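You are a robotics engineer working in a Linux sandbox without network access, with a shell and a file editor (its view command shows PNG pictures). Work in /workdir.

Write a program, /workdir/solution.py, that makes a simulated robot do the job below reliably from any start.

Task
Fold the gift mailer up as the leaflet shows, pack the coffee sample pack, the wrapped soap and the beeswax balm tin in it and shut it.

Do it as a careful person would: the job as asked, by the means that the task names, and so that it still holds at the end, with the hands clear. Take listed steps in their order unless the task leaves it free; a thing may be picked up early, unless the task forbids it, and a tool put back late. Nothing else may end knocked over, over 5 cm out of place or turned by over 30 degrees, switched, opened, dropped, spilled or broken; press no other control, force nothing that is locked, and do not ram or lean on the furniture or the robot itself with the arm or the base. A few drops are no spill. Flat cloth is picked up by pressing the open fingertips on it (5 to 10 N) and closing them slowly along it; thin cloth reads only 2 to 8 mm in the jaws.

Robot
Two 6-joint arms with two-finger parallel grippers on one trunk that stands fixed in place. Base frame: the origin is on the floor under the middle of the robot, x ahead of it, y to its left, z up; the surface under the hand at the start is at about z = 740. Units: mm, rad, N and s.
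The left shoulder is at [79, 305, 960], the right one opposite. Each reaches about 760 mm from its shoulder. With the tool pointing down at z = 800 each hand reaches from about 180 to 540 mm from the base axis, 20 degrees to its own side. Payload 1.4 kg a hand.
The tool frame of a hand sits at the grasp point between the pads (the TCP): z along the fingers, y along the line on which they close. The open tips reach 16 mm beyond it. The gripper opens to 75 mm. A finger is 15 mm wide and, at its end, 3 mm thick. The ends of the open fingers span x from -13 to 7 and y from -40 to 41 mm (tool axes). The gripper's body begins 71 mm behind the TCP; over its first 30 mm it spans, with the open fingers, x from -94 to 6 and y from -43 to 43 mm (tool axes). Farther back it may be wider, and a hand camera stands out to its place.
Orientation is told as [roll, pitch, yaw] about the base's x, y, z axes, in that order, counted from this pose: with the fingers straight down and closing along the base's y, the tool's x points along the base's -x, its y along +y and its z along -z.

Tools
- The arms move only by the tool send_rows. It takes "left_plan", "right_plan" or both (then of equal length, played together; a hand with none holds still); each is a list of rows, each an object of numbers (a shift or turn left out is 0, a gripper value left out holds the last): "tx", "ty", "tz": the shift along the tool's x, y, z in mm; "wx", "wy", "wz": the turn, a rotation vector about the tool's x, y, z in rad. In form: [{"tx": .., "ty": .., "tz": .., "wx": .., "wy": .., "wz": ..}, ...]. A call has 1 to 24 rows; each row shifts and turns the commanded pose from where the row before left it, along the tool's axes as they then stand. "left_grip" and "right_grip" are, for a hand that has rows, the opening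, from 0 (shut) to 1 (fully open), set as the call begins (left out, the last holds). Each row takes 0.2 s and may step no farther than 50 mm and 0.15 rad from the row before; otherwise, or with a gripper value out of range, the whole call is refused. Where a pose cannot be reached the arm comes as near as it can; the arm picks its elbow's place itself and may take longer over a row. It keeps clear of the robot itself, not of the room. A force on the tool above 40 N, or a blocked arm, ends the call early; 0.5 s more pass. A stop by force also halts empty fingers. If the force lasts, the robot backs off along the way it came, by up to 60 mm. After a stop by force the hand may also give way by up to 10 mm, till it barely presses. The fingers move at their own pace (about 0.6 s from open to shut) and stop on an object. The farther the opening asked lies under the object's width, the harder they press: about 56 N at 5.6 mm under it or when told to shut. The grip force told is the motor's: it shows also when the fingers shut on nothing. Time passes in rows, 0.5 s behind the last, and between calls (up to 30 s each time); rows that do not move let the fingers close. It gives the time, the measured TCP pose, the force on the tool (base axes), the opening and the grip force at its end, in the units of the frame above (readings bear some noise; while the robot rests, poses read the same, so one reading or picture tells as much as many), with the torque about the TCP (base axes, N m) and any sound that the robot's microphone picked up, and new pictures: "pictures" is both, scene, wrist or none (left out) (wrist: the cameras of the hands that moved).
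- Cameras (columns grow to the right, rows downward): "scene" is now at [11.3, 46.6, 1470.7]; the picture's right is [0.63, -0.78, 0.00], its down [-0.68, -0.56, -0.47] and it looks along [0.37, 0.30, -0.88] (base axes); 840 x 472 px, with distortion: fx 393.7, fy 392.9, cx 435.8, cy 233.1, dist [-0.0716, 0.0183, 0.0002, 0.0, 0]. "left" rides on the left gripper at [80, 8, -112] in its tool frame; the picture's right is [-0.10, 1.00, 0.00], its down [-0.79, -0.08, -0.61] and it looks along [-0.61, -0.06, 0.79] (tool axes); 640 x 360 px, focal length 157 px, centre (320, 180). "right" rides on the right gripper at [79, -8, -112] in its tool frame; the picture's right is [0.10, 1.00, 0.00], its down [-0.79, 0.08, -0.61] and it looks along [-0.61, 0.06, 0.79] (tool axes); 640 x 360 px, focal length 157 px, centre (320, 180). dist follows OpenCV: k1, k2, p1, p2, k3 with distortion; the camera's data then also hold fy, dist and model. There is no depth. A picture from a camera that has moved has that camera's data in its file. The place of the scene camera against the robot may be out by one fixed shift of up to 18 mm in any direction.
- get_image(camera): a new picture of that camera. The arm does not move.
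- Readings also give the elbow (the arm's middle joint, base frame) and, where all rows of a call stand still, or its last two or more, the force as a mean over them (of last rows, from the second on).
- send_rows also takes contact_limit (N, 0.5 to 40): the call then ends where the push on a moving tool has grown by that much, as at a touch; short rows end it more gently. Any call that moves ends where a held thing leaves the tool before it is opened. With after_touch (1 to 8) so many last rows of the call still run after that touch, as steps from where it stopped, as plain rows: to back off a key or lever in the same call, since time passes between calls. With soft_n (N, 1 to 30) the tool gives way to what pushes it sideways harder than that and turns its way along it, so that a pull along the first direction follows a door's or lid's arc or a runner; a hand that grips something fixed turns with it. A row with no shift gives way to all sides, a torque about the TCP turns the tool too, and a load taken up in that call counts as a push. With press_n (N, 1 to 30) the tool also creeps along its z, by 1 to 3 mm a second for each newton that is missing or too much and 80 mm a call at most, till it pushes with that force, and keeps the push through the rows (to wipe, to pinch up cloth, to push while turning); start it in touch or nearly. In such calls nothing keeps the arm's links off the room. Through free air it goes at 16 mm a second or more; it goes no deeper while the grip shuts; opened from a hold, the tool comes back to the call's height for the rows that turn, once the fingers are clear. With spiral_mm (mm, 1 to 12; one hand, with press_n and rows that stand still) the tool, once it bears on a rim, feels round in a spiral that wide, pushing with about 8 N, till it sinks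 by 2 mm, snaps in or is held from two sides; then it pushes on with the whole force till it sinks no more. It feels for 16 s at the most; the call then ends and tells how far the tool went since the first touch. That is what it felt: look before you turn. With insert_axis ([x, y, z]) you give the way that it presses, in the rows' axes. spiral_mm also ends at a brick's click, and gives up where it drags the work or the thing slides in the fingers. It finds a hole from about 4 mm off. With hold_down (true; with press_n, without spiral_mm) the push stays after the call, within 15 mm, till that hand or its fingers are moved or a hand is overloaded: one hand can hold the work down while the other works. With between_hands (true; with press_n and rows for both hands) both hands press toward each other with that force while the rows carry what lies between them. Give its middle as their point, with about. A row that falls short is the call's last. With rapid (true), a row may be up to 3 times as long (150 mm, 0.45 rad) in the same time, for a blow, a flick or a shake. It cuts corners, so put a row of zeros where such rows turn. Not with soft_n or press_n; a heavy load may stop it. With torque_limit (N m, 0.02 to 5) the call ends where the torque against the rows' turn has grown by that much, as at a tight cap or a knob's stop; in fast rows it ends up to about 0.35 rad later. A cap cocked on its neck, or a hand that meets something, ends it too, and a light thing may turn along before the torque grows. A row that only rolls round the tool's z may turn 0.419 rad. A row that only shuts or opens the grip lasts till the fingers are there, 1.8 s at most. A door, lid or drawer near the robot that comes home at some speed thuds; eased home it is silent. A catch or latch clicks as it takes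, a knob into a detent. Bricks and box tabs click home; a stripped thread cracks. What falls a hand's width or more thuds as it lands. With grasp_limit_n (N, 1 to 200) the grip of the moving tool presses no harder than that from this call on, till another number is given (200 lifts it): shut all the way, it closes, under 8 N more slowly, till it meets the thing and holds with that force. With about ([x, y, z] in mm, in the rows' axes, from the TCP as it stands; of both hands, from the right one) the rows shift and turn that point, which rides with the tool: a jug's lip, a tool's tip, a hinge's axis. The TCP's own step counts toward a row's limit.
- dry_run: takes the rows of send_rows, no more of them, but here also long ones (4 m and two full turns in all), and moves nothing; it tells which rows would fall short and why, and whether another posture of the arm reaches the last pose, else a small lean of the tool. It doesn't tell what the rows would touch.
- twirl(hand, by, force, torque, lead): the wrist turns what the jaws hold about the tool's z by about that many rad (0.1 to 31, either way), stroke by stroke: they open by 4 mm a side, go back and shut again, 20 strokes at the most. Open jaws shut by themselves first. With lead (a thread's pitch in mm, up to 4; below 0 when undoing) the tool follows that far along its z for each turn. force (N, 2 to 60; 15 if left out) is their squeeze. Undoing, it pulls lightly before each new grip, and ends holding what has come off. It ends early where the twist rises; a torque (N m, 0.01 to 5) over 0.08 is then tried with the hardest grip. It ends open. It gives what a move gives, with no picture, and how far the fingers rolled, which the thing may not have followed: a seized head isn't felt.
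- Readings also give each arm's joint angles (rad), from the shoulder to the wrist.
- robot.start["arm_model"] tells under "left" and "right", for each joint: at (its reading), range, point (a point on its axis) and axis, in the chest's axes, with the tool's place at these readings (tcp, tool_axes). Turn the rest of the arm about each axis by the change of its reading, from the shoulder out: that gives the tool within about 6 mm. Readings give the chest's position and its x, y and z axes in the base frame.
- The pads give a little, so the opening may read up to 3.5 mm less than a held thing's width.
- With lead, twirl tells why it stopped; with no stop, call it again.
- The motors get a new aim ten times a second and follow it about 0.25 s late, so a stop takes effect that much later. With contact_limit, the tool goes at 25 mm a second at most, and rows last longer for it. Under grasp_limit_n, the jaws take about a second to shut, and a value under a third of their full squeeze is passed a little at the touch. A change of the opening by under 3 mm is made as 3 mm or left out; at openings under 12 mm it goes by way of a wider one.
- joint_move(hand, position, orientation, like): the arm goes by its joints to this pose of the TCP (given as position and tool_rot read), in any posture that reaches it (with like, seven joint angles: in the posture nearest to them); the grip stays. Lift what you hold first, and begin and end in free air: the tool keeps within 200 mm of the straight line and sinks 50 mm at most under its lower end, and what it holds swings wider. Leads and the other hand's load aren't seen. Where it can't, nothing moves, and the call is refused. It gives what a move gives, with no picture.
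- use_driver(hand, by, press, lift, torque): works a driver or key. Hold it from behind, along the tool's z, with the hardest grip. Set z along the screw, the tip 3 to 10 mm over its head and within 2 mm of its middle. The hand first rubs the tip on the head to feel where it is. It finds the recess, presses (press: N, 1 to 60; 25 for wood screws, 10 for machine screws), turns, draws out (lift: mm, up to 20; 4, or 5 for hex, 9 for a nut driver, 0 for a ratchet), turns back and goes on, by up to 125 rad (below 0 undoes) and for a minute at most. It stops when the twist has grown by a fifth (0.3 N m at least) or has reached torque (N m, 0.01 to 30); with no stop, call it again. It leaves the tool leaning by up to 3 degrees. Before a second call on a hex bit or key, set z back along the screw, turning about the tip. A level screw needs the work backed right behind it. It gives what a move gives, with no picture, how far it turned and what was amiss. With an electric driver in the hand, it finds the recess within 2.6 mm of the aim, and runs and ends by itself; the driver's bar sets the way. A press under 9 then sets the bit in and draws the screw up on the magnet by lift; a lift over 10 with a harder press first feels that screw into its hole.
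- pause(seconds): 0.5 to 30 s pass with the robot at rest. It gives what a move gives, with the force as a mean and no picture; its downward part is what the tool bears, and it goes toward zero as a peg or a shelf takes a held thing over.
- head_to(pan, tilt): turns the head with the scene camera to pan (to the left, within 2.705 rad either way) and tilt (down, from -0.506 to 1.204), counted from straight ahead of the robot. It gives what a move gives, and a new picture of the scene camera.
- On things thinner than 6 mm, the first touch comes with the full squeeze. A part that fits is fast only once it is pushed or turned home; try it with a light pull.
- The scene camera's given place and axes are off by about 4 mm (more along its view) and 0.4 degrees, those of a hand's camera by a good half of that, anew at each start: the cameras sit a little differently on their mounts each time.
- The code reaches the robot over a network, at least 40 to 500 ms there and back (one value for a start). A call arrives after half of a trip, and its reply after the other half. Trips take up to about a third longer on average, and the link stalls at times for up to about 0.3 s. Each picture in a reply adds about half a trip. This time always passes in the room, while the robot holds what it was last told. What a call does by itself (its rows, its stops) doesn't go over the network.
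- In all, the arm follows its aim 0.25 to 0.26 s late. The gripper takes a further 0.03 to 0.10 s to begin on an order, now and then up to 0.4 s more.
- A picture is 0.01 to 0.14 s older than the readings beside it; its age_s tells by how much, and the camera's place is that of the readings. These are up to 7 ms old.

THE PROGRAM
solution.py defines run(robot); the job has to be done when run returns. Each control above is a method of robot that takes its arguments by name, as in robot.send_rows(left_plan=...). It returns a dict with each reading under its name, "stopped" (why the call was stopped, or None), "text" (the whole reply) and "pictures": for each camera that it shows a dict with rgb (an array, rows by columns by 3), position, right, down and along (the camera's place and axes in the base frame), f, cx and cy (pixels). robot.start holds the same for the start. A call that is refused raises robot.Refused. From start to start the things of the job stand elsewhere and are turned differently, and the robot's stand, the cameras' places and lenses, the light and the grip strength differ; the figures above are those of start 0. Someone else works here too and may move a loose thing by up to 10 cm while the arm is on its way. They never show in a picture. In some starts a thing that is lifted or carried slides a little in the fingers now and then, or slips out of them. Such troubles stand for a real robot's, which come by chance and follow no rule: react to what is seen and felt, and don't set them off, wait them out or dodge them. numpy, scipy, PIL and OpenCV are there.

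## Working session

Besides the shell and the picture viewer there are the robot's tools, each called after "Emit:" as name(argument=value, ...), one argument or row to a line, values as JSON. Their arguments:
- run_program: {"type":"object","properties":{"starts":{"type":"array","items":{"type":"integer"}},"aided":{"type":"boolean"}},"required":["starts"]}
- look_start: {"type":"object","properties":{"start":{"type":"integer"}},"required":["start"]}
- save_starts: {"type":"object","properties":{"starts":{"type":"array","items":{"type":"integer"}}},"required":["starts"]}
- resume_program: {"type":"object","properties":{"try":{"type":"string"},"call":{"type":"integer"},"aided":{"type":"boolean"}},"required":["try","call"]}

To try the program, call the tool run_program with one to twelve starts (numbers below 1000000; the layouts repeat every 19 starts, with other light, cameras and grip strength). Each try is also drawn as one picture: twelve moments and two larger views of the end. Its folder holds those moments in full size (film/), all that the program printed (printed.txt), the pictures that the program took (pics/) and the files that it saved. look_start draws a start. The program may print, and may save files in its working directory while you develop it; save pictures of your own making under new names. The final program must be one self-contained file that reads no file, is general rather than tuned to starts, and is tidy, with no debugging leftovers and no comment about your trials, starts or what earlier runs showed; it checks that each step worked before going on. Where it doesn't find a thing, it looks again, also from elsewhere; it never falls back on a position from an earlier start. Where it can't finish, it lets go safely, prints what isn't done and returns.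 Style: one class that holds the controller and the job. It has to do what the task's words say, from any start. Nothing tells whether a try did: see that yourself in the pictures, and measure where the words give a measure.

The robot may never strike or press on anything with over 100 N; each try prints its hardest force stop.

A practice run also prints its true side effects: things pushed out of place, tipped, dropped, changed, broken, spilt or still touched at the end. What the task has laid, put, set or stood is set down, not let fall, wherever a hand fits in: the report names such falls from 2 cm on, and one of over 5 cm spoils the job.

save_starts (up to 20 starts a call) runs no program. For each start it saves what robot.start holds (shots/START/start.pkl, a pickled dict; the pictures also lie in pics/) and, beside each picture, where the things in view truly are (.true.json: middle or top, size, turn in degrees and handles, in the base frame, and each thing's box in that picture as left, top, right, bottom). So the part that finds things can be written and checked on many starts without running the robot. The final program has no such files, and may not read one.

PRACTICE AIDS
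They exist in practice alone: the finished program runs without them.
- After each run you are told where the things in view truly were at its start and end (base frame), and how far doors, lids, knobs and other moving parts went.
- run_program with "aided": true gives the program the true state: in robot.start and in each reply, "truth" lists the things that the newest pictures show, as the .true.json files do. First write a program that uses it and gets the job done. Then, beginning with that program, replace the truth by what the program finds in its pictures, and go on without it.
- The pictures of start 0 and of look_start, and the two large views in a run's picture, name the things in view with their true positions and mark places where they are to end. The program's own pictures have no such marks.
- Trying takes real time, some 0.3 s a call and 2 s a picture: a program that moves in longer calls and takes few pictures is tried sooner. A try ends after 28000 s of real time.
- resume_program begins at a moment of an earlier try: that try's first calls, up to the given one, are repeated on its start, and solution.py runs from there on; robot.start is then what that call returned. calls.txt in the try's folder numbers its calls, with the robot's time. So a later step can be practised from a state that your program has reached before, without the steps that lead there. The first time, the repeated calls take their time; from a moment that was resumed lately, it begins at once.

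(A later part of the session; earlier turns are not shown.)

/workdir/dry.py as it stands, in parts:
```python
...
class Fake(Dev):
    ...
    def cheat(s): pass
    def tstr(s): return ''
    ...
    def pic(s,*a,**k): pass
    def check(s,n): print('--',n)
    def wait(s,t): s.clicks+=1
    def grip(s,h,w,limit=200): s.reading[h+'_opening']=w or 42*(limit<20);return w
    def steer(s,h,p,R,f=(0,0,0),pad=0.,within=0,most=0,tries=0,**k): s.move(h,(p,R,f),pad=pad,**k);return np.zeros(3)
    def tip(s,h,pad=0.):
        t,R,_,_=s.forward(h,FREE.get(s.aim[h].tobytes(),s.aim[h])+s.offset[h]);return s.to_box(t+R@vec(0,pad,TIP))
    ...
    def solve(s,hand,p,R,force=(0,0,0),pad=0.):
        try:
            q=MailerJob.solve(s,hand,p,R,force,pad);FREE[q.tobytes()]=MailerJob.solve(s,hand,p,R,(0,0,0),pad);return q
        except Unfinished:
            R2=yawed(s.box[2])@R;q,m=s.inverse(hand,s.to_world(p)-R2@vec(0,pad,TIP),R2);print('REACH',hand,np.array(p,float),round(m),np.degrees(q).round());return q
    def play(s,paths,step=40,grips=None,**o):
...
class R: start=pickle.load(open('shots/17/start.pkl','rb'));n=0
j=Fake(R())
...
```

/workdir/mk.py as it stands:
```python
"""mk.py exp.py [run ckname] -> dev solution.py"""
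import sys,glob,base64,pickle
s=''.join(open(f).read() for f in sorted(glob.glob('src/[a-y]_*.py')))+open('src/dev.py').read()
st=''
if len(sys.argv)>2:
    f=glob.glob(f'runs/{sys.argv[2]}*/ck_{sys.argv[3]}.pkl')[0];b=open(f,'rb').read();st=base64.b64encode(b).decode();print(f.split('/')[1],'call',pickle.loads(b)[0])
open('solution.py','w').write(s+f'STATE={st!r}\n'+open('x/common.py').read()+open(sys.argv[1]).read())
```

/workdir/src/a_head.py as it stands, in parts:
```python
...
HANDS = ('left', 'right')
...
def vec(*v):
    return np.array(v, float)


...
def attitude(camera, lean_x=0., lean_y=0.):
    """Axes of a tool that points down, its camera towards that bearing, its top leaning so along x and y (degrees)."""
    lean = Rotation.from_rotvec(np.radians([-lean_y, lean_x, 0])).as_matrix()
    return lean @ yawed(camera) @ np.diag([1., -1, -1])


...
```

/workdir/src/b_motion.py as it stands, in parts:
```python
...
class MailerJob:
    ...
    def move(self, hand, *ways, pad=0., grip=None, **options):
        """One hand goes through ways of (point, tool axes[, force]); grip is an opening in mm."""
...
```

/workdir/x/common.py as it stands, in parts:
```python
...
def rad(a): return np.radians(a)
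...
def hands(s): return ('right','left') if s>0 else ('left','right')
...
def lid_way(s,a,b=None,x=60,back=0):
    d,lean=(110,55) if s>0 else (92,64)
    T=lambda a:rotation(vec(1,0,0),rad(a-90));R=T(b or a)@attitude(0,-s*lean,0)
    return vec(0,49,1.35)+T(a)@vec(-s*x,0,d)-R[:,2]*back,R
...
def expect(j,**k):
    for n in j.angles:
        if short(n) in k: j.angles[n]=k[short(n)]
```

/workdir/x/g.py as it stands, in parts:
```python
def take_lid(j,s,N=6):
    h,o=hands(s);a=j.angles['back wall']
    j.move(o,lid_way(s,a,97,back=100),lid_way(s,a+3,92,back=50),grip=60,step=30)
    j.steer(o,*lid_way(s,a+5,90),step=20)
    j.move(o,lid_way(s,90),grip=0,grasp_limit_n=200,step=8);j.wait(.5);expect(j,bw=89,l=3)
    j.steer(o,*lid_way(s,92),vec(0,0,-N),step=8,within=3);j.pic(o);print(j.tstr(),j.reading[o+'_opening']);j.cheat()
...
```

```bash
cd /workdir
cat > x/close.py <<'E'
def pushing(j,h,ways,hold,pad=0,**k):
    o=[x for x in HANDS if x!=h][0];P,R,F=hold
    p={h:[j.solve(h,*w,pad=pad) for w in ways],o:[j.solve(o,P,R,F-(vec(*w[2])*(1,1,0) if len(w)>2 else 0)) for w in ways]}
    if not j.play(p,**k): j.play({x:p[x][-1:] for x in p},**k)
    j.pic(h);print(j.tip(h,pad)-ways[-1][0],j.tip(o)-P,j.reading[h+'_opening'],' '.join(t for t in j.tstr().split() if t[0] not in'rlf' or t[:2] in('l=',) or t[:3] in('rlw','llw')))
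def wing(j,s,hold,top=148,z=92,r=30,op=46,lean=55):
    h,o=hands(s);R=attitude(0,s*lean,0);pad=op/2*(-1 if R[1,1]>0 else 1)
    def W(w,g,F=0,r=r): c,n=np.cos(rad(w)),np.sin(rad(w));return vec(s*(77.5+r*c+g*n),48-r*n+g*c,z),R,F*vec(-s*n,-c,0)
    P=W(0,22)[0]
    j.move(h,(P-R[:,2]*90,R),(P,R),pad=pad,grip=op,step=30);j.steer(h,W(0,14)[0],R,pad=pad)
    pushing(j,h,[W(0,7,.5),W(20,7,1.6),W(45,6,1.9)],hold,pad,step=10)
    pushing(j,h,[W(70,5,2),W(95,4,2.2)],hold,pad,step=10)
    pushing(j,h,[W(120,3,2.4,r-2),W(135,2,2.5,r-3)],hold,pad,step=10)
    pushing(j,h,[W(top,2,2.6,r-4)],hold,pad,step=10);j.wait(4)
    pushing(j,h,[W(120,3,1.5),W(90,4,.2),W(75,10)],hold,pad,step=15)
    j.move(h,(W(75,10)[0]-R[:,2]*90,R),pad=pad,step=30);j.pic(h);print(j.tstr())
def tuck(j,s,hold,r=32,op=48,lean=42,x=35):
    h,o=hands(s);R=attitude(0,s*lean,0);pad=op/2*(-1 if R[1,1]>0 else 1)
    def W(t,g,F=0,r=r): c,n=np.cos(rad(t)),np.sin(rad(t));return vec(s*x,47-r*n+g*c,149+r*c+g*n),R,F*vec(0,-c,-n)
    P=W(10,25)[0]
    j.move(h,(P-R[:,2]*90+[0,0,30],R),(P,R),pad=pad,grip=op,step=30);j.steer(h,W(15,16)[0],R,pad=pad)
    pushing(j,h,[W(26,10,.5),W(45,8,2.8)],hold,pad,step=10)
    pushing(j,h,[W(70,6,3.3),W(95,5,3.6)],hold,pad,step=10)
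    pushing(j,h,[W(120,4,3.8),W(135,3,4)],hold,pad,step=10)
    for w in (30,20,12,7):
        P=vec(s*x,48.5,121)
        pushing(j,h,[(P,R,(0,0,-1))],hold,w/2*np.sign(-pad),step=6,grips={h:w});print(j.reading[h+'_grip_force'])
    j.wait(8);j.grip(h,60);j.move(h,(P+[0,4,0]-R[:,2]*110,R),pad=30*np.sign(-pad),step=20);j.pic(h);print(j.tstr())
E
cat x/sides.py x/close.py > x/g.py; cat >> x/g.py <<'E'
def main(j):
    j.cheat();take_lid(j,1);hold=(*lid_way(1,92),vec(0,0,-6));j.check('held')
    wing(j,1,hold);expect(j,rlw=88);j.check('wing');tuck(j,1,hold);j.check('tuck')
E
python mk.py x/g.py 068 packed && IGN=lid,"left lid wing" python dry.py
```

```text
068_start17 call 357
-- held
HIT ['right', 'left'] [array([116.,  54., 101.]), array([-73.,  45., 121.])] (-1, 'right lid wing:finger', 0, np.float64(0.5))
HIT ['right', 'left'] [array([ 73.,  51., 101.]), array([-73.,  45., 121.])] (-1, 'tuck flap:finger', 1, np.float64(1.0))
HIT ['right', 'left'] [array([ 70.,  56., 101.]), array([-73.,  45., 121.])] (-1, 'tuck flap:finger', 0, np.float64(0.0))
HIT ['right', 'left'] [array([108.,  45., 101.]), array([-73.,  45., 121.])] (-1, 'tuck flap:finger', 0, np.float64(0.0))
-- wing
REACH right [ 95.2  66.1 281.7] -96 [ 28.  59.  14.  93.  50. -69.]
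REACH right [ 35.   66.1 184.9] -43 [ 34.  68.  14.  79.  52. -61.]
REACH right [ 35.   54.2 184.1] -26 [ 35.  68.  14.  79.  52. -60.]
REACH right [ 35.   42.  182.1] -8 [ 35.  68.  14.  79.  52. -60.]
HIT ['right', 'left'] [array([ 46.,  54., 189.]), array([-73.,  45., 121.])] (-1, 'tuck flap:finger', 1, np.float64(0.6))
HIT ['right', 'left'] [array([ 46.,  39., 163.]), array([-73.,  45., 121.])] (-1, 'tuck flap:finger', 0, np.float64(0.2))
HIT ['right', 'left'] [array([ 46.,  34., 133.]), array([-73.,  45., 121.])] (-1, 'tuck flap:finger', 0, np.float64(0.0))
HIT ['right', 'left'] [array([ 46.,  39., 133.]), array([-73.,  45., 121.])] (-1, 'tuck flap:finger', 0, np.float64(0.0))
HIT ['right', 'left'] [array([ 46.,  43., 133.]), array([-73.,  45., 121.])] (-1, 'tuck flap:finger', 0, np.float64(0.0))
HIT ['right', 'left'] [array([ 46.,  45., 133.]), array([-73.,  45., 121.])] (-1, 'tuck flap:finger', 0, np.float64(0.0))
-- tuck
```

```bash
cd /workdir && cat x/sides.py x/close.py > x/g.py; cat >> x/g.py <<'E'
def main(j):
    j.cheat();take_lid(j,1);hold=(*lid_way(1,92),vec(0,0,-6));j.check('held')
    wing(j,1,hold,lean=68);expect(j,rlw=88);j.check('wing');tuck(j,1,hold,lean=56);j.check('tuck')
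E
python mk.py x/g.py 068 packed && IGN=lid,"left lid wing" python dry.py
```

```text
068_start17 call 357
-- held
HIT ['right', 'left'] [array([118.,  54.,  98.]), array([-73.,  45., 121.])] (-1, 'right lid wing:finger', 0, np.float64(1.0))
-- wing
REACH right [109.6  66.1 265.2] -40 [ 23.  62.  14.  89.  35. -71.]
HIT ['right', 'left'] [array([ 48.,  54., 186.]), array([-73.,  45., 121.])] (-1, 'tuck flap:finger', 1, np.float64(0.7))
HIT ['right', 'left'] [array([ 48.,  39., 160.]), array([-73.,  45., 121.])] (-1, 'tuck flap:finger', 0, np.float64(0.0))
HIT ['right', 'left'] [array([ 48.,  34., 130.]), array([-73.,  45., 121.])] (-1, 'tuck flap:finger', 0, np.float64(0.0))
HIT ['right', 'left'] [array([ 48.,  39., 130.]), array([-73.,  45., 121.])] (-1, 'tuck flap:finger', 0, np.float64(0.0))
HIT ['right', 'left'] [array([ 48.,  43., 130.]), array([-73.,  45., 121.])] (-1, 'tuck flap:finger', 0, np.float64(0.0))
HIT ['right', 'left'] [array([ 48.,  45., 130.]), array([-73.,  45., 121.])] (-1, 'tuck flap:finger', 0, np.float64(0.0))
-- tuck
```

```bash
cd /workdir && sed -i 's/j.move(h,(P-R\[:,2\]\*90+\[0,0,30\],R),(P,R)/j.move(h,(P+[s*110,-10,10],R),(P,R)/' x/close.py && cat x/sides.py x/close.py > x/g.py; cat >> x/g.py <<'E'
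def main(j):
    j.cheat();take_lid(j,1);hold=(*lid_way(1,92),vec(0,0,-6));j.check('held')
    wing(j,1,hold,lean=68);expect(j,rlw=88);j.check('wing');tuck(j,1,hold,lean=56);j.check('tuck')
E
python mk.py x/g.py 068 packed && IGN=lid,"left lid wing" python dry.py | grep -v "tuck flap:f"
```

```text
068_start17 call 357
-- held
HIT ['right', 'left'] [array([118.,  54.,  98.]), array([-73.,  45., 121.])] (-1, 'right lid wing:finger', 0, np.float64(1.0))
-- wing
-- tuck
```

Emit:
resume_program(
  try="068_start17",
  call=357,
  aided=true,
)

```text
start 17: the program ran to its end; ended at 732 s after 47 calls; force stops 0; side effects: parcel box lid is still touched; parcel box left dust is still touched; picture: runs/069_start17/film.png
truly, at the start (base frame, mm): gift mailer middle [367.0, 133.0, 741.0], turned -81.0 degrees; coffee sample pack middle [437.0, -128.0, 756.0], turned -81.0 degrees; gift mailer inside top [371.0, 134.0, 743.0], turned -81.0 degrees; wrapped soap middle [351.0, -141.0, 756.0], turned -81.0 degrees; beeswax balm tin middle [279.0, -152.0, 756.0], turned -81.0 degrees; goods board middle [363.0, -139.0, 744.0], turned -81.0 degrees; gift mailer front wall middle [293.0, 122.0, 741.0], turned to 0.0 degrees (shut 90.0, open 0.0); gift mailer right inner wall middle [393.0, -39.0, 741.0], turned to 0.0 degrees (shut 90.0, open 0.0); gift mailer right front ear middle [310.0, 17.0, 741.0], turned to -0.0 degrees (shut 90.0, open 0.0); gift mailer right wall top middle [389.0, -10.0, 741.0], turned to -0.0 degrees (shut 90.0, open 0.0); gift mailer left front ear middle [278.0, 227.0, 741.0], turned to -0.0 degrees (shut 90.0, open 0.0); gift mailer right outer wall middle [384.0, 19.0, 741.0], turned to -0.0 degrees (shut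 90.0, open 0.0); gift mailer left outer wall middle [349.0, 247.0, 741.0], turned to -0.0 degrees (shut 90.0, open 0.0); gift mailer left wall top middle [345.0, 276.0, 741.0], turned to -0.0 degrees (shut 90.0, open 0.0); gift mailer back wall middle [442.0, 144.0, 741.0], turned to -0.0 degrees (shut 90.0, open 0.0); gift mailer right back ear middle [456.0, 39.0, 741.0], turned to 0.0 degrees (shut 90.0, open 0.0)
truly, at the end (base frame, mm): gift mailer middle [388.0, 103.0, 742.0], turned -80.0 degrees; coffee sample pack middle [382.0, 151.0, 752.0], turned -75.0 degrees; gift mailer inside top [392.0, 103.0, 743.0], turned -80.0 degrees; wrapped soap middle [403.0, 51.0, 752.0], turned -169.0 degrees; beeswax balm tin middle [385.0, 97.0, 752.0], turned -163.0 degrees; gift mailer left lid wing middle [417.0, 205.0, 842.0], turned to 1.8 degrees (shut 90.0, open 0.0); gift mailer lid middle [434.0, 111.0, 842.0], turned to 0.8 degrees (shut 90.0, open 0.0); gift mailer left wall top middle [373.0, 187.0, 795.0], turned to 81.6 degrees (shut 90.0, open 0.0); gift mailer tuck flap middle [421.0, 109.0, 909.0], turned to 27.3 degrees (shut 90.0, open 0.0); gift mailer right lid wing middle [446.0, 16.0, 842.0], turned to 12.4 degrees (shut 90.0, open 0.0); gift mailer left inner wall middle [374.0, 183.0, 770.0], turned to 97.6 degrees (shut 90.0, open 0.0); gift mailer left outer wall middle [373.0, 190.0, 768.0], turned to 89.5 degrees (shut 90.0, open 0.0); gift mailer back wall middle [435.0, 111.0, 768.0], turned to 90.9 degrees (shut 90.0, open 0.0); gift mailer front wall middle [339.0, 94.0, 768.0], turned to 89.5 degrees (shut 90.0, open 0.0); gift mailer right wall top middle [402.0, 19.0, 795.0], turned to 84.1 degrees (shut 90.0, open 0.0); gift mailer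 right outer wall middle [403.0, 15.0, 768.0], turned to 89.5 degrees (shut 90.0, open 0.0)
truly, parts that move: gift mailer front wall turns from 90 (shut) to 0 (open) degrees: 0 at the start, 0 to 89.5 on the way, 89.5 at the end; gift mailer right inner wall turns from 90 (shut) to 0 (open) degrees: 0 at the start, 0 to 95.1 on the way, 95.1 at the end; gift mailer right front ear turns from 90 (shut) to 0 (open) degrees: -0 at the start, -0 to -0 on the way, -0 at the end; gift mailer right wall top turns from 90 (shut) to 0 (open) degrees: -0 at the start, -0 to 84.1 on the way, 84.1 at the end; gift mailer left front ear turns from 90 (shut) to 0 (open) degrees: -0 at the start, -0 to -0 on the way, -0 at the end; gift mailer right outer wall turns from 90 (shut) to 0 (open) degrees: -0 at the start, -0 to 89.5 on the way, 89.5 at the end; gift mailer left outer wall turns from 90 (shut) to 0 (open) degrees: -0 at the start, -0 to 89.5 on the way, 89.5 at the end; gift mailer left wall top turns from 90 (shut) to 0 (open) degrees: -0 at the start, -0 to 81.6 on the way, 81.6 at the end
 steer [-60.   38.3 110.8] err [ 0.8 -0.2  1.2]
 steer [-60.   45.2 111.3] err [0.9 0.3 3.7]
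box 399,110,-78 fw=89 bw=91 tf=25 low=90 lwt=82 liw=98 rwt=84 riw=95 2.2
checkpoint held 365 box 399,110,-78 fw=89 bw=91 tf=25 low=90 lwt=82 liw=98 rwt=84 riw=95
 steer [107.5  62.   92. ] err [ 0.8 -0.1  1. ]
[ 2.9  6.8 -4. ] [-0.9 -0.7 -4.3] 45.4 box 397,110,-80 bw=91 l=2 tf=25 rlw=16
[13.6 16.9 -2.9] [-0.2 -2.6 -4.5] 45.0 box 396,110,-80 bw=91 l=2 tf=25 rlw=30
[ 5.8 21.   7. ] [-0.6 -4.5 -4.4] 45.4 box 394,111,-80 bw=91 l=2 tf=25 rlw=16
[ 5.  18.4  6. ] [-0.6 -4.9 -4.8] 45.4 box 395,110,-80 bw=91 l=2 tf=25 rlw=15
[-0.1 11.4  3.3] [ 0.2 -7.5 -4.6] 45.4 box 389,107,-81 bw=91 l=2 tf=25 llw=2 rlw=15
box 391,107,-80 fw=90 bw=91 tf=25 llw=2 low=90 lwt=82 liw=98 rlw=12 row=90 rwt=84
checkpoint wing 382 box 391,107,-80 fw=90 bw=91 tf=25 llw=2 low=90 lwt=82 liw=98 rlw=12 row=90 rwt=84
 steer [ 35.   54.2 184.1] err [-0.6 -1.4 -3.5]
[ 2.4 -1.7 -6.2] [-0.3 -4.2 -4.3] 48.2 box 391,107,-80 bw=90 tf=34 rlw=12
[ 1.8 15.4 10.5] [ 0.2 -5.9 -4.9] 48.2 box 391,107,-80 bw=90 l=2 tf=39 rlw=12
[ 6.1 25.5  4.3] [ 0.7 -8.3 -5. ] 48.2 box 390,107,-80 bw=91 l=2 tf=28 rlw=12
[ 7.9 27.1  6.7] [ 0.4 -8.4 -4.9] 29.9 box 389,107,-81 bw=91 l=2 tf=27 llw=2 rlw=12
0.1
[ 8.2 18.6  4.7] [ 0.4 -7.7 -4.9] 19.4 box 389,107,-81 bw=91 l=2 tf=27 llw=2 rlw=12
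0.0
[ 8.  11.6  2.5] [ 0.4 -7.4 -4.6] 11.5 box 390,107,-80 bw=91 l=2 tf=27 llw=2 rlw=12
0.1
[7.2 8.8 0.7] [ 0.5 -7.  -4.6] 6.8 box 390,107,-80 bw=91 l=2 tf=27 rlw=12
0.0
box 388,103,-80 fw=90 bw=91 tf=27 llw=2 low=90 lwt=82 liw=98 rlw=12 row=90 rwt=84
checkpoint tuck 404 box 388,103,-80 fw=90 bw=91 tf=27 llw=2 low=90 lwt=82 liw=98 rlw=12 row=90 rwt=84
```

```bash
cd /workdir && ls && cat src/a_head.py
```

```text
L.py
cam.py
dry.py
dv.py
e1.py
e10.py
e2.py
e3.py
e4.py
e5.py
e6.py
e7.py
e8.py
e9.py
err.py
err2.py
fit0.py
fitguard.py
fr.py
fr2.py
fs.py
geo.py
guard.npy
guard_data.pkl
kin.py
lay.py
lib0.py
lib1.py
mk.py
mont.py
off.py
pics
plot.py
runs
shots
show.py
solution.py
src
start0
t1.py
t2.py
t3.py
t4.py
t5.py
v
x
"""Folds the gift mailer, packs the three goods and shuts the lid."""
import cv2
import numpy as np
from scipy.spatial.transform import Rotation

HANDS = ('left', 'right')
JOINTS = [0, 1, 3, 4, 5, 6]                          # the readings' third joint is a dummy
STIFFNESS = np.array([80., 80, 80, 10, 10, 10])      # N m per rad
PLATFORM = (155, 880)                                # x and z of the front edge of the robot's own platform
TABLE = 740.
CARD = 2.7
TIP = 16.
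UP = np.array([0., 0, 1])

# The blank, in its own frame: x to the right, y towards the lid, z up from the table.
# name: (parent, point on the crease, crease axis, outline)
EAR = [(85.3, 100), (105, 98.5), (130.3, 83.2), (130.3, 55.8), (126, 51.8), (85.3, 51.8)]
WING = [(77.5, 105), (88, 107), (97, 112.5), (106, 122.5), (114, 133.5), (122, 146), (122, 174.8), (77.5, 190.7)]
PANELS = {
    'base': (None, (0, 0), (1, 0), [(-88.2, -49), (88.2, -49), (88.2, 49), (-88.2, 49)]),
    'front wall': ('base', (0, -49), (-1, 0), [(85.3, -49), (85.3, -101.7), (10.3, -101.7), (7.2, -94.5), (0, -91.5),
                                               (-7.2, -94.5), (-10.3, -101.7), (-85.3, -101.7), (-85.3, -49)]),
    'back wall': ('base', (0, 49), (1, 0), [(85.3, 49), (85.3, 101.9), (-85.3, 101.9), (-85.3, 49)]),
    'lid': ('back wall', (0, 101.9), (1, 0), [(78, 101.9), (78, 196.8), (-78, 196.8), (-78, 101.9)]),
    'tuck flap': ('lid', (0, 196.8), (1, 0), [(73, 196.8), (73, 227), (70, 235), (63, 241), (54, 243.7), (-54, 243.7),
                                              (-63, 241), (-70, 235), (-73, 227), (-73, 196.8)]),
}
for _side, _s in (('left', -1), ('right', 1)):
    for _name, _parent, _x, _outline in (
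            ('front ear', 'front wall', 85, [(x, -y) for x, y in EAR]),
            ('back ear', 'back wall', 85, EAR),
            ('lid wing', 'lid', 77.5, WING),
            ('outer wall', 'base', 88.2, [(88.2, -49.8), (141.4, -49.8), (141.4, 49.8), (88.2, 49.8)]),
            ('wall top', _side + ' outer wall', 141.4, [(141.4, -45.8), (148.1, -45.5), (148.1, 45.5), (141.4, 45.8)]),
            ('inner wall', _side + ' wall top', 148.1, [(148.1, -45.5), (200, -43.2), (200, 43.2), (148.1, 45.5)])):
        PANELS[_side + ' ' + _name] = (_parent, (_s * _x, 0), (0, -_s), [(_s * x, y) for x, y in _outline])

# Spheres (link, x, y, z, radius) round the arm in its neutral posture, from the TCP, for keeping the arms apart.
NEUTRAL = np.array([0, 0, np.pi / 2, np.pi / 2, np.pi / 2, 0])
SPHERES = np.array([
    [5, -91, 0, 123, 8], [5, -42, -1, 122, 4], [5, 44, 0, 156, 34], [5, 12, 47, 2, 6], [5, 21, 47, 27, 3],
    [5, -1, 59, 59, 7], [5, 59, 67, 59, 3], [5, 88, 57, 57, 9], [5, -1, 30, 94, 2], [5, 93, 15, 96, 5],
    [5, 10, -36, -18, 7], [5, -9, -33, 9, 5], [5, 9, -65, 61, 4], [5, 37, -47, 50, 5], [5, 86, -59, 60, 9],
    [5, 6, -40, 88, 2], [5, 89, -23, 74, 8], [4, 85, -1, 164, 30], [3, 115, -1, 161, 32], [3, 113, -1, 183, 33],
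    [3, 53, -1, 224, 48], [2, 57, 23, 247, 26], [2, 41, -1, 236, 45], [2, -14, -6, 225, 28], [2, -64, 4, 234, 29],
    [2, -153, -3, 240, 26]], float)


def vec(*v):
    return np.array(v, float)


def rotation(axis, angle):
    """Rotation matrix about a unit axis, by an angle in rad."""
    k = np.array([[0, -axis[2], axis[1]], [axis[2], 0, -axis[0]], [-axis[1], axis[0], 0]])
    return np.eye(3) + np.sin(angle) * k + (1 - np.cos(angle)) * k @ k


def yawed(degrees):
    return rotation(UP, np.radians(degrees))


def rotvec(matrix):
    return Rotation.from_matrix(matrix).as_rotvec()


def attitude(camera, lean_x=0., lean_y=0.):
    """Axes of a tool that points down, its camera towards that bearing, its top leaning so along x and y (degrees)."""
    lean = Rotation.from_rotvec(np.radians([-lean_y, lean_x, 0])).as_matrix()
    return lean @ yawed(camera) @ np.diag([1., -1, -1])


def panel_frames(angles):
    """Rotation and shift that take each panel from the flat blank to where these crease angles put it."""
    frames = {'base': (np.eye(3), np.zeros(3))}
    for name, (parent, point, axis, _) in PANELS.items():
        if parent:
            turn, shift = frames[parent]
            pivot = vec(*point, CARD / 2)
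            fold = rotation(vec(*axis, 0), np.radians(angles.get(name, 0.)))
            frames[name] = turn @ fold, shift + turn @ (pivot - fold @ pivot)
    return frames
```

```bash
cd /workdir && cat src/b_motion.py && cat src/dev.py
```

```text
class Unfinished(Exception):
    """A step that could not be done."""


class MailerJob:
    """Drives the arms and does the job. Poses are those of a fingertip, in the frame of the mailer's base."""

    def __init__(self, robot):
        self.robot = robot
        self.reading = robot.start
        self.chain = {hand: self.read_chain(robot.start['arm_model'][hand]) for hand in HANDS}
        for hand in HANDS:
            self.chain[hand]['neutral'] = self.forward(hand, NEUTRAL)
        self.offset = {hand: np.zeros(6) for hand in HANDS}     # true joint angles less their readings
        self.aim = {hand: self.joints(hand) for hand in HANDS}  # commanded joint angles
        self.box = np.zeros(3)                                  # x, y and yaw (degrees) of the mailer
        self.clicks = 0
        self.angles = {name: 0. for name in PANELS if name != 'base'}

    # ---- Kinematics

    def read_chain(self, model):
        chest = vec(0, 0, self.reading['chest position'][2])
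        axes = np.array(model['axis'], float)[JOINTS]
        u, _, v = np.linalg.svd(np.array(model['tool_axes']).T)
        return dict(at=np.array(model['at'])[JOINTS], limits=np.array(model['range'])[JOINTS],
                    points=np.array(model['point'])[JOINTS] + chest, tcp=np.array(model['tcp']) + chest,
                    axes=axes / np.linalg.norm(axes, axis=1)[:, None], tool=u @ v)

    def forward(self, hand, q):
        """TCP, tool axes, and a point on and the direction of every joint axis."""
        chain = self.chain[hand]
        turn, shift, points, axes = np.eye(3), np.zeros(3), [], []
        for point, axis, change in zip(chain['points'], chain['axes'], q - chain['at']):
            points.append(turn @ point + shift)
            axes.append(turn @ axis)
            step = rotation(axis, change)
            turn, shift = turn @ step, shift + turn @ (point - step @ point)
        return turn @ chain['tcp'] + shift, turn @ chain['tool'], np.array(points), np.array(axes)

    def inverse(self, hand, tcp, tool):
        """Joint angles for a pose, elbow up, and how many degrees are left to the nearest limit (below 0: too far)."""
        origin, _, points, axes = self.chain[hand]['neutral']
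        middle = vec(points[5, 0], points[0, 1], points[4, 2])          # where the last two axes meet
        wrist = tcp - tool @ ((origin - middle) * (-1, 1, -1)) - points[0]
        bearing = np.arctan2(wrist[1], wrist[0])
        back = rotation(UP, -bearing)
        wrist, tool = back @ wrist + points[0], back @ tool
        pitch, swing = np.arctan2(-tool[0, 2], -tool[2, 2]), np.arcsin(tool[1, 2])
        spin = rotation(vec(1, 0, 0), -swing) @ rotation(vec(0, 1, 0), -pitch) @ tool
        flat = lambda v: complex(v[2], v[0])
        upper, fore = flat(points[2] - points[1]), flat(points[3] - points[2])
        span = flat(wrist - points[1]) - flat(middle - points[3]) * np.exp(1j * pitch)
        cosine = (abs(span) ** 2 - abs(upper) ** 2 - abs(fore) ** 2) / (2 * abs(upper) * abs(fore))
        elbow = np.arccos(np.clip(cosine, -1, 1)) - np.angle(fore / upper)
        shoulder = np.angle(span / (upper + fore * np.exp(1j * elbow)))
        q = NEUTRAL + vec(bearing * axes[0, 2], shoulder, elbow, pitch - shoulder - elbow, swing * axes[4, 0],
                          np.arctan2(-spin[0, 1], spin[1, 1]) * axes[5, 2])
        limits = self.chain[hand]['limits']
        return q, min(np.degrees(np.minimum(q - limits[:, 0], limits[:, 1] - q).min()), 200 * (.98 - cosine))

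    def joints(self, hand):
        """The joint angles, from the finer reading of the tool's pose."""
        tool = Rotation.from_euler('xyz', self.reading[hand + '_tool_rot']).as_matrix() @ np.diag([-1., 1, -1])
        return self.inverse(hand, np.array(self.reading[hand + '_position']), tool)[0]

    def spheres(self, hand, q):
        origin, _, points, axes = self.chain[hand]['neutral']
        turn, shift, centres = np.eye(3), np.zeros(3), np.zeros((len(SPHERES), 3))
        for link, (point, axis, change) in enumerate(zip(points, axes, q - NEUTRAL)):
            step = rotation(axis, change)
            turn, shift = turn @ step, shift + turn @ (point - step @ point)
            mine = SPHERES[:, 0] == link
            centres[mine] = (origin + SPHERES[mine, 1:4]) @ turn.T + shift
        return centres

    def arm_gap(self, left, right):
        distance = np.linalg.norm(self.spheres('left', left)[:, None] - self.spheres('right', right), axis=2)
        return (distance - SPHERES[:, 4] - SPHERES[:, 4][:, None]).min()

    def platform_gap(self, hand, q):
        centres = self.spheres(hand, q)
        return (np.linalg.norm(np.maximum(centres[:, [0, 2]] - PLATFORM, 0), axis=1) - SPHERES[:, 4]).min()

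    def to_world(self, point):
        return vec(*self.box[:2], TABLE) + np.asarray(point, float) @ yawed(self.box[2]).T

    def to_box(self, point):
        return (np.asarray(point, float) - vec(*self.box[:2], TABLE)) @ yawed(self.box[2])

    def tip(self, hand, pad=0.):
        """Where the fingertip truly is; pad is its distance from the middle, along the tool's y."""
        tcp, tool, _, _ = self.forward(hand, self.joints(hand) + self.offset[hand])
        return self.to_box(tcp + tool @ vec(0, pad, TIP))

    def force(self, hand):
        return np.array(self.reading[hand + '_force']) @ yawed(self.box[2])

    def solve(self, hand, point, tool, force=(0, 0, 0), pad=0.):
        """The command under which the soft arm has its fingertip at the point while it pushes with the force."""
        tip, tool = self.to_world(point), yawed(self.box[2]) @ tool
        q, room = self.inverse(hand, tip - tool @ vec(0, pad, TIP), tool)
        _, _, points, axes = self.forward(hand, q)
        torque = np.cross(axes, tip - points) @ (yawed(self.box[2]) @ vec(*force)) / 1000
        give = torque / STIFFNESS
        excess = max(np.linalg.norm(give @ np.cross(axes, tip - points)) / 120, np.linalg.norm(give @ axes) / .34)
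        q = q - self.offset[hand] + give / max(excess, 1)      # a larger lag would count as a blocked arm
        limits = self.chain[hand]['limits']
        if room < 0 or (q < limits[:, 0]).any() or (q > limits[:, 1]).any():
            raise Unfinished(f'the {hand} hand cannot reach {np.round(tip)}')
        return q

    # ---- Motion

    def play(self, paths, step=40., grips=None, **options):
        """Takes the hands together through lists of joint commands. Tells whether they got through."""
        rows = {hand: [] for hand in paths}
        for index in range(max(map(len, paths.values()))):
            goals = {hand: path[min(index, len(path) - 1)] for hand, path in paths.items()}
            count = max(self.rows_needed(hand, goal, step) for hand, goal in goals.items())
            for hand, goal in goals.items():
                poses = [self.forward(hand, q)[:2] for q in np.linspace(self.aim[hand], goal, count + 1)]
                for (here, tool), (there, next_tool) in zip(poses, poses[1:]):
                    values = np.r_[tool.T @ (there - here), rotvec(tool.T @ next_tool)]
                    rows[hand].append(dict(zip(('tx', 'ty', 'tz', 'wx', 'wy', 'wz'), map(float, values))))
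                self.aim[hand] = goal
        options.update({hand + '_grip': float(opening) / 75 for hand, opening in (grips or {}).items()})
        for first in range(0, max(map(len, rows.values())), 24):
            plans = {hand + '_plan': plan[first:first + 24] for hand, plan in rows.items()}
            self.send(**plans, **options)
            if self.reading['stopped'] or 'out of reach' in self.reading['text']:
                self.aim.update({hand: self.joints(hand) for hand in paths})
                return False
        return True

    def rows_needed(self, hand, goal, step):
        poses = [self.forward(hand, q)[:2] for q in np.linspace(self.aim[hand], goal, 7)]
        need = max(max(np.linalg.norm(b[0] - a[0]) / step, np.linalg.norm(rotvec(a[1].T @ b[1])) / .14)
                   for a, b in zip(poses, poses[1:]))
        return max(1, int(np.ceil(6 * need)))

    def move(self, hand, *ways, pad=0., grip=None, **options):
        """One hand goes through ways of (point, tool axes[, force]); grip is an opening in mm."""
        path = [self.solve(hand, *way, pad=pad) for way in ways]
        grips = None if grip is None else {hand: grip}
        for _ in range(5):
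            if self.play({hand: path}, grips=grips, **options):
                return
            if 'held thing' not in str(self.reading['stopped']) and _:
                break
            path = path[np.argmin(np.linalg.norm(np.array(path) - self.aim[hand], axis=1)):]
        raise Unfinished(f'the {hand} arm was stopped')

    def steer(self, hand, point, tool, force=(0, 0, 0), pad=0., within=1.5, most=3., tries=3, **options):
        """Goes to a pose, then makes up for what the soft arm falls short by, with so many newtons at most."""
        extra = np.zeros(3)
        for _ in range(tries):
            self.move(hand, (point, tool, force + extra), pad=pad, **options)
            error = point - self.tip(hand, pad)
            if np.linalg.norm(error) < within:
                break
            _, _, points, axes = self.forward(hand, self.joints(hand))
            levers = np.cross(axes, self.to_world(point) - points) @ yawed(self.box[2])
            extra += np.linalg.solve(levers.T @ (levers / STIFFNESS[:, None]) / 1000, error)
            extra *= min(1, most / np.linalg.norm(extra))
        return error

    def grip(self, hand, opening, limit=200):
        """Opens or shuts the fingers while the arm rests. Tells the opening reached."""
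        self.send(**{hand + '_plan': [{}] * 3, hand + '_grip': opening / 75}, grasp_limit_n=limit)
        return self.reading[hand + '_opening']

    def send(self, **call):
        self.note(self.robot.send_rows(**call))

    def note(self, reply):
        self.reading = reply
        self.clicks += reply['text'].count('click')
        if reply['stopped']:
            self.aim = {hand: self.joints(hand) for hand in HANDS}

    def wait(self, seconds):
        self.note(self.robot.pause(seconds=seconds))

import pickle, base64
np.set_printoptions(precision=1, suppress=True, linewidth=200)
OFF17={'left':np.radians([.43,-1.3,1.55,-1.1,1.88,1.2]),'right':np.radians([-.18,.16,.74,-.93,.42,1.48])}
class Counter:
    def __init__(s,r,n=0): s.r=r;s.n=n;s.start=r.start;s.Refused=r.Refused;s.truth=r.start.get('truth',[]);s.log=[]
    def __getattr__(s,k):
        f=getattr(s.r,k)
        def g(**kw):
            d=f(**kw);s.n+=1;s.truth=d.get('truth',s.truth)
            x=[l for l in d['text'].split('\n') if not l.startswith(('t:','left_','right_','chest','head','stops so far')) and 'joints allow' not in l and 'picture' not in l and 'camera' not in l]
            if x and k!='get_image': print('!!',x)
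            return d
        return g
def short(n): return ''.join(w[0] for w in n.split())
class Dev(MailerJob):
    quiet=False;clicks=0
    def T(s): return {t['name'].replace('gift mailer ',''):t for t in s.robot.truth}
    def tstr(s):
        T=s.T();m=T.get('gift mailer')
        return (f"box {m['centre'][0]:.0f},{m['centre'][1]:.0f},{m['yaw']:.0f}"+(f" tilt {m['tilt']}" if m['tilt'] else '')+' ' if m else '')+' '.join(f"{short(n)}={T[n]['now']:.0f}" for n in PANELS if n in T and abs(T[n]['now'])>=1.5)
    def cheat(s):
        T=s.T();PV={n:PANELS[n][1] for n in('front wall','back wall','left outer wall','right outer wall') if n in T}
        A=np.array([(0,0)]+list(PV.values()),float);B=np.array([T['gift mailer']['centre'][:2]]+[T[n]['pivot'][:2] for n in PV],float)
        a=A-A.mean(0);c=B-B.mean(0)
        y=np.degrees(np.arctan2((a[:,0]*c[:,1]-a[:,1]*c[:,0]).sum(),(a*c).sum())) if len(A)>3 else T['gift mailer']['yaw']
        s.box=np.r_[B.mean(0)-yawed(y)[:2,:2]@A.mean(0),y]
        for n in s.angles:
            if n in T: s.angles[n]=T[n]['now']
    def move(s,hand,*ways,say=False,**kw):
        try:
            MailerJob.move(s,hand,*ways,**kw)
        finally:
            if say and not s.quiet: print(f"{s.robot.n} {hand[0]} to {np.array(ways[-1][0],float)} at {s.tip(hand,kw.get('pad',0))} F {s.force(hand).round()} op {s.reading[hand+'_opening']:.0f} gap {s.arm_gap(s.aim['left'],s.aim['right']):.0f}",s.tstr())
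    def steer(s,hand,*a,**k):
        e=MailerJob.steer(s,hand,*a,**k)
        if not s.quiet: print(' steer',np.array(a[0],float),'err',e)
        return e
    def pic(s,cam='scene',tag=''):
        d=s.robot.get_image(camera=cam);s.robot.log.append((tag,dict(s.reading,**d)));return d
    def check(s,name):
        st={k:v for k,v in s.__dict__.items() if k not in('robot','reading')}
        pickle.dump((s.robot.n,st),open(f'ck_{name}.pkl','wb'));print('checkpoint',name,s.robot.n,s.tstr())
def run(robot):
    if STATE:
        n,st=pickle.loads(base64.b64decode(STATE));j=Dev.__new__(Dev);j.__dict__.update(st);j.robot=Counter(robot,n);j.reading=robot.start
        for h in HANDS: j.chain[h]['neutral']=j.forward(h,NEUTRAL)
    else: j=Dev(Counter(robot))
    try: main(j)
    except Unfinished as e: print('UNFINISHED',e)
    finally: pickle.dump(j.robot.log,open('log.pkl','wb'))
```

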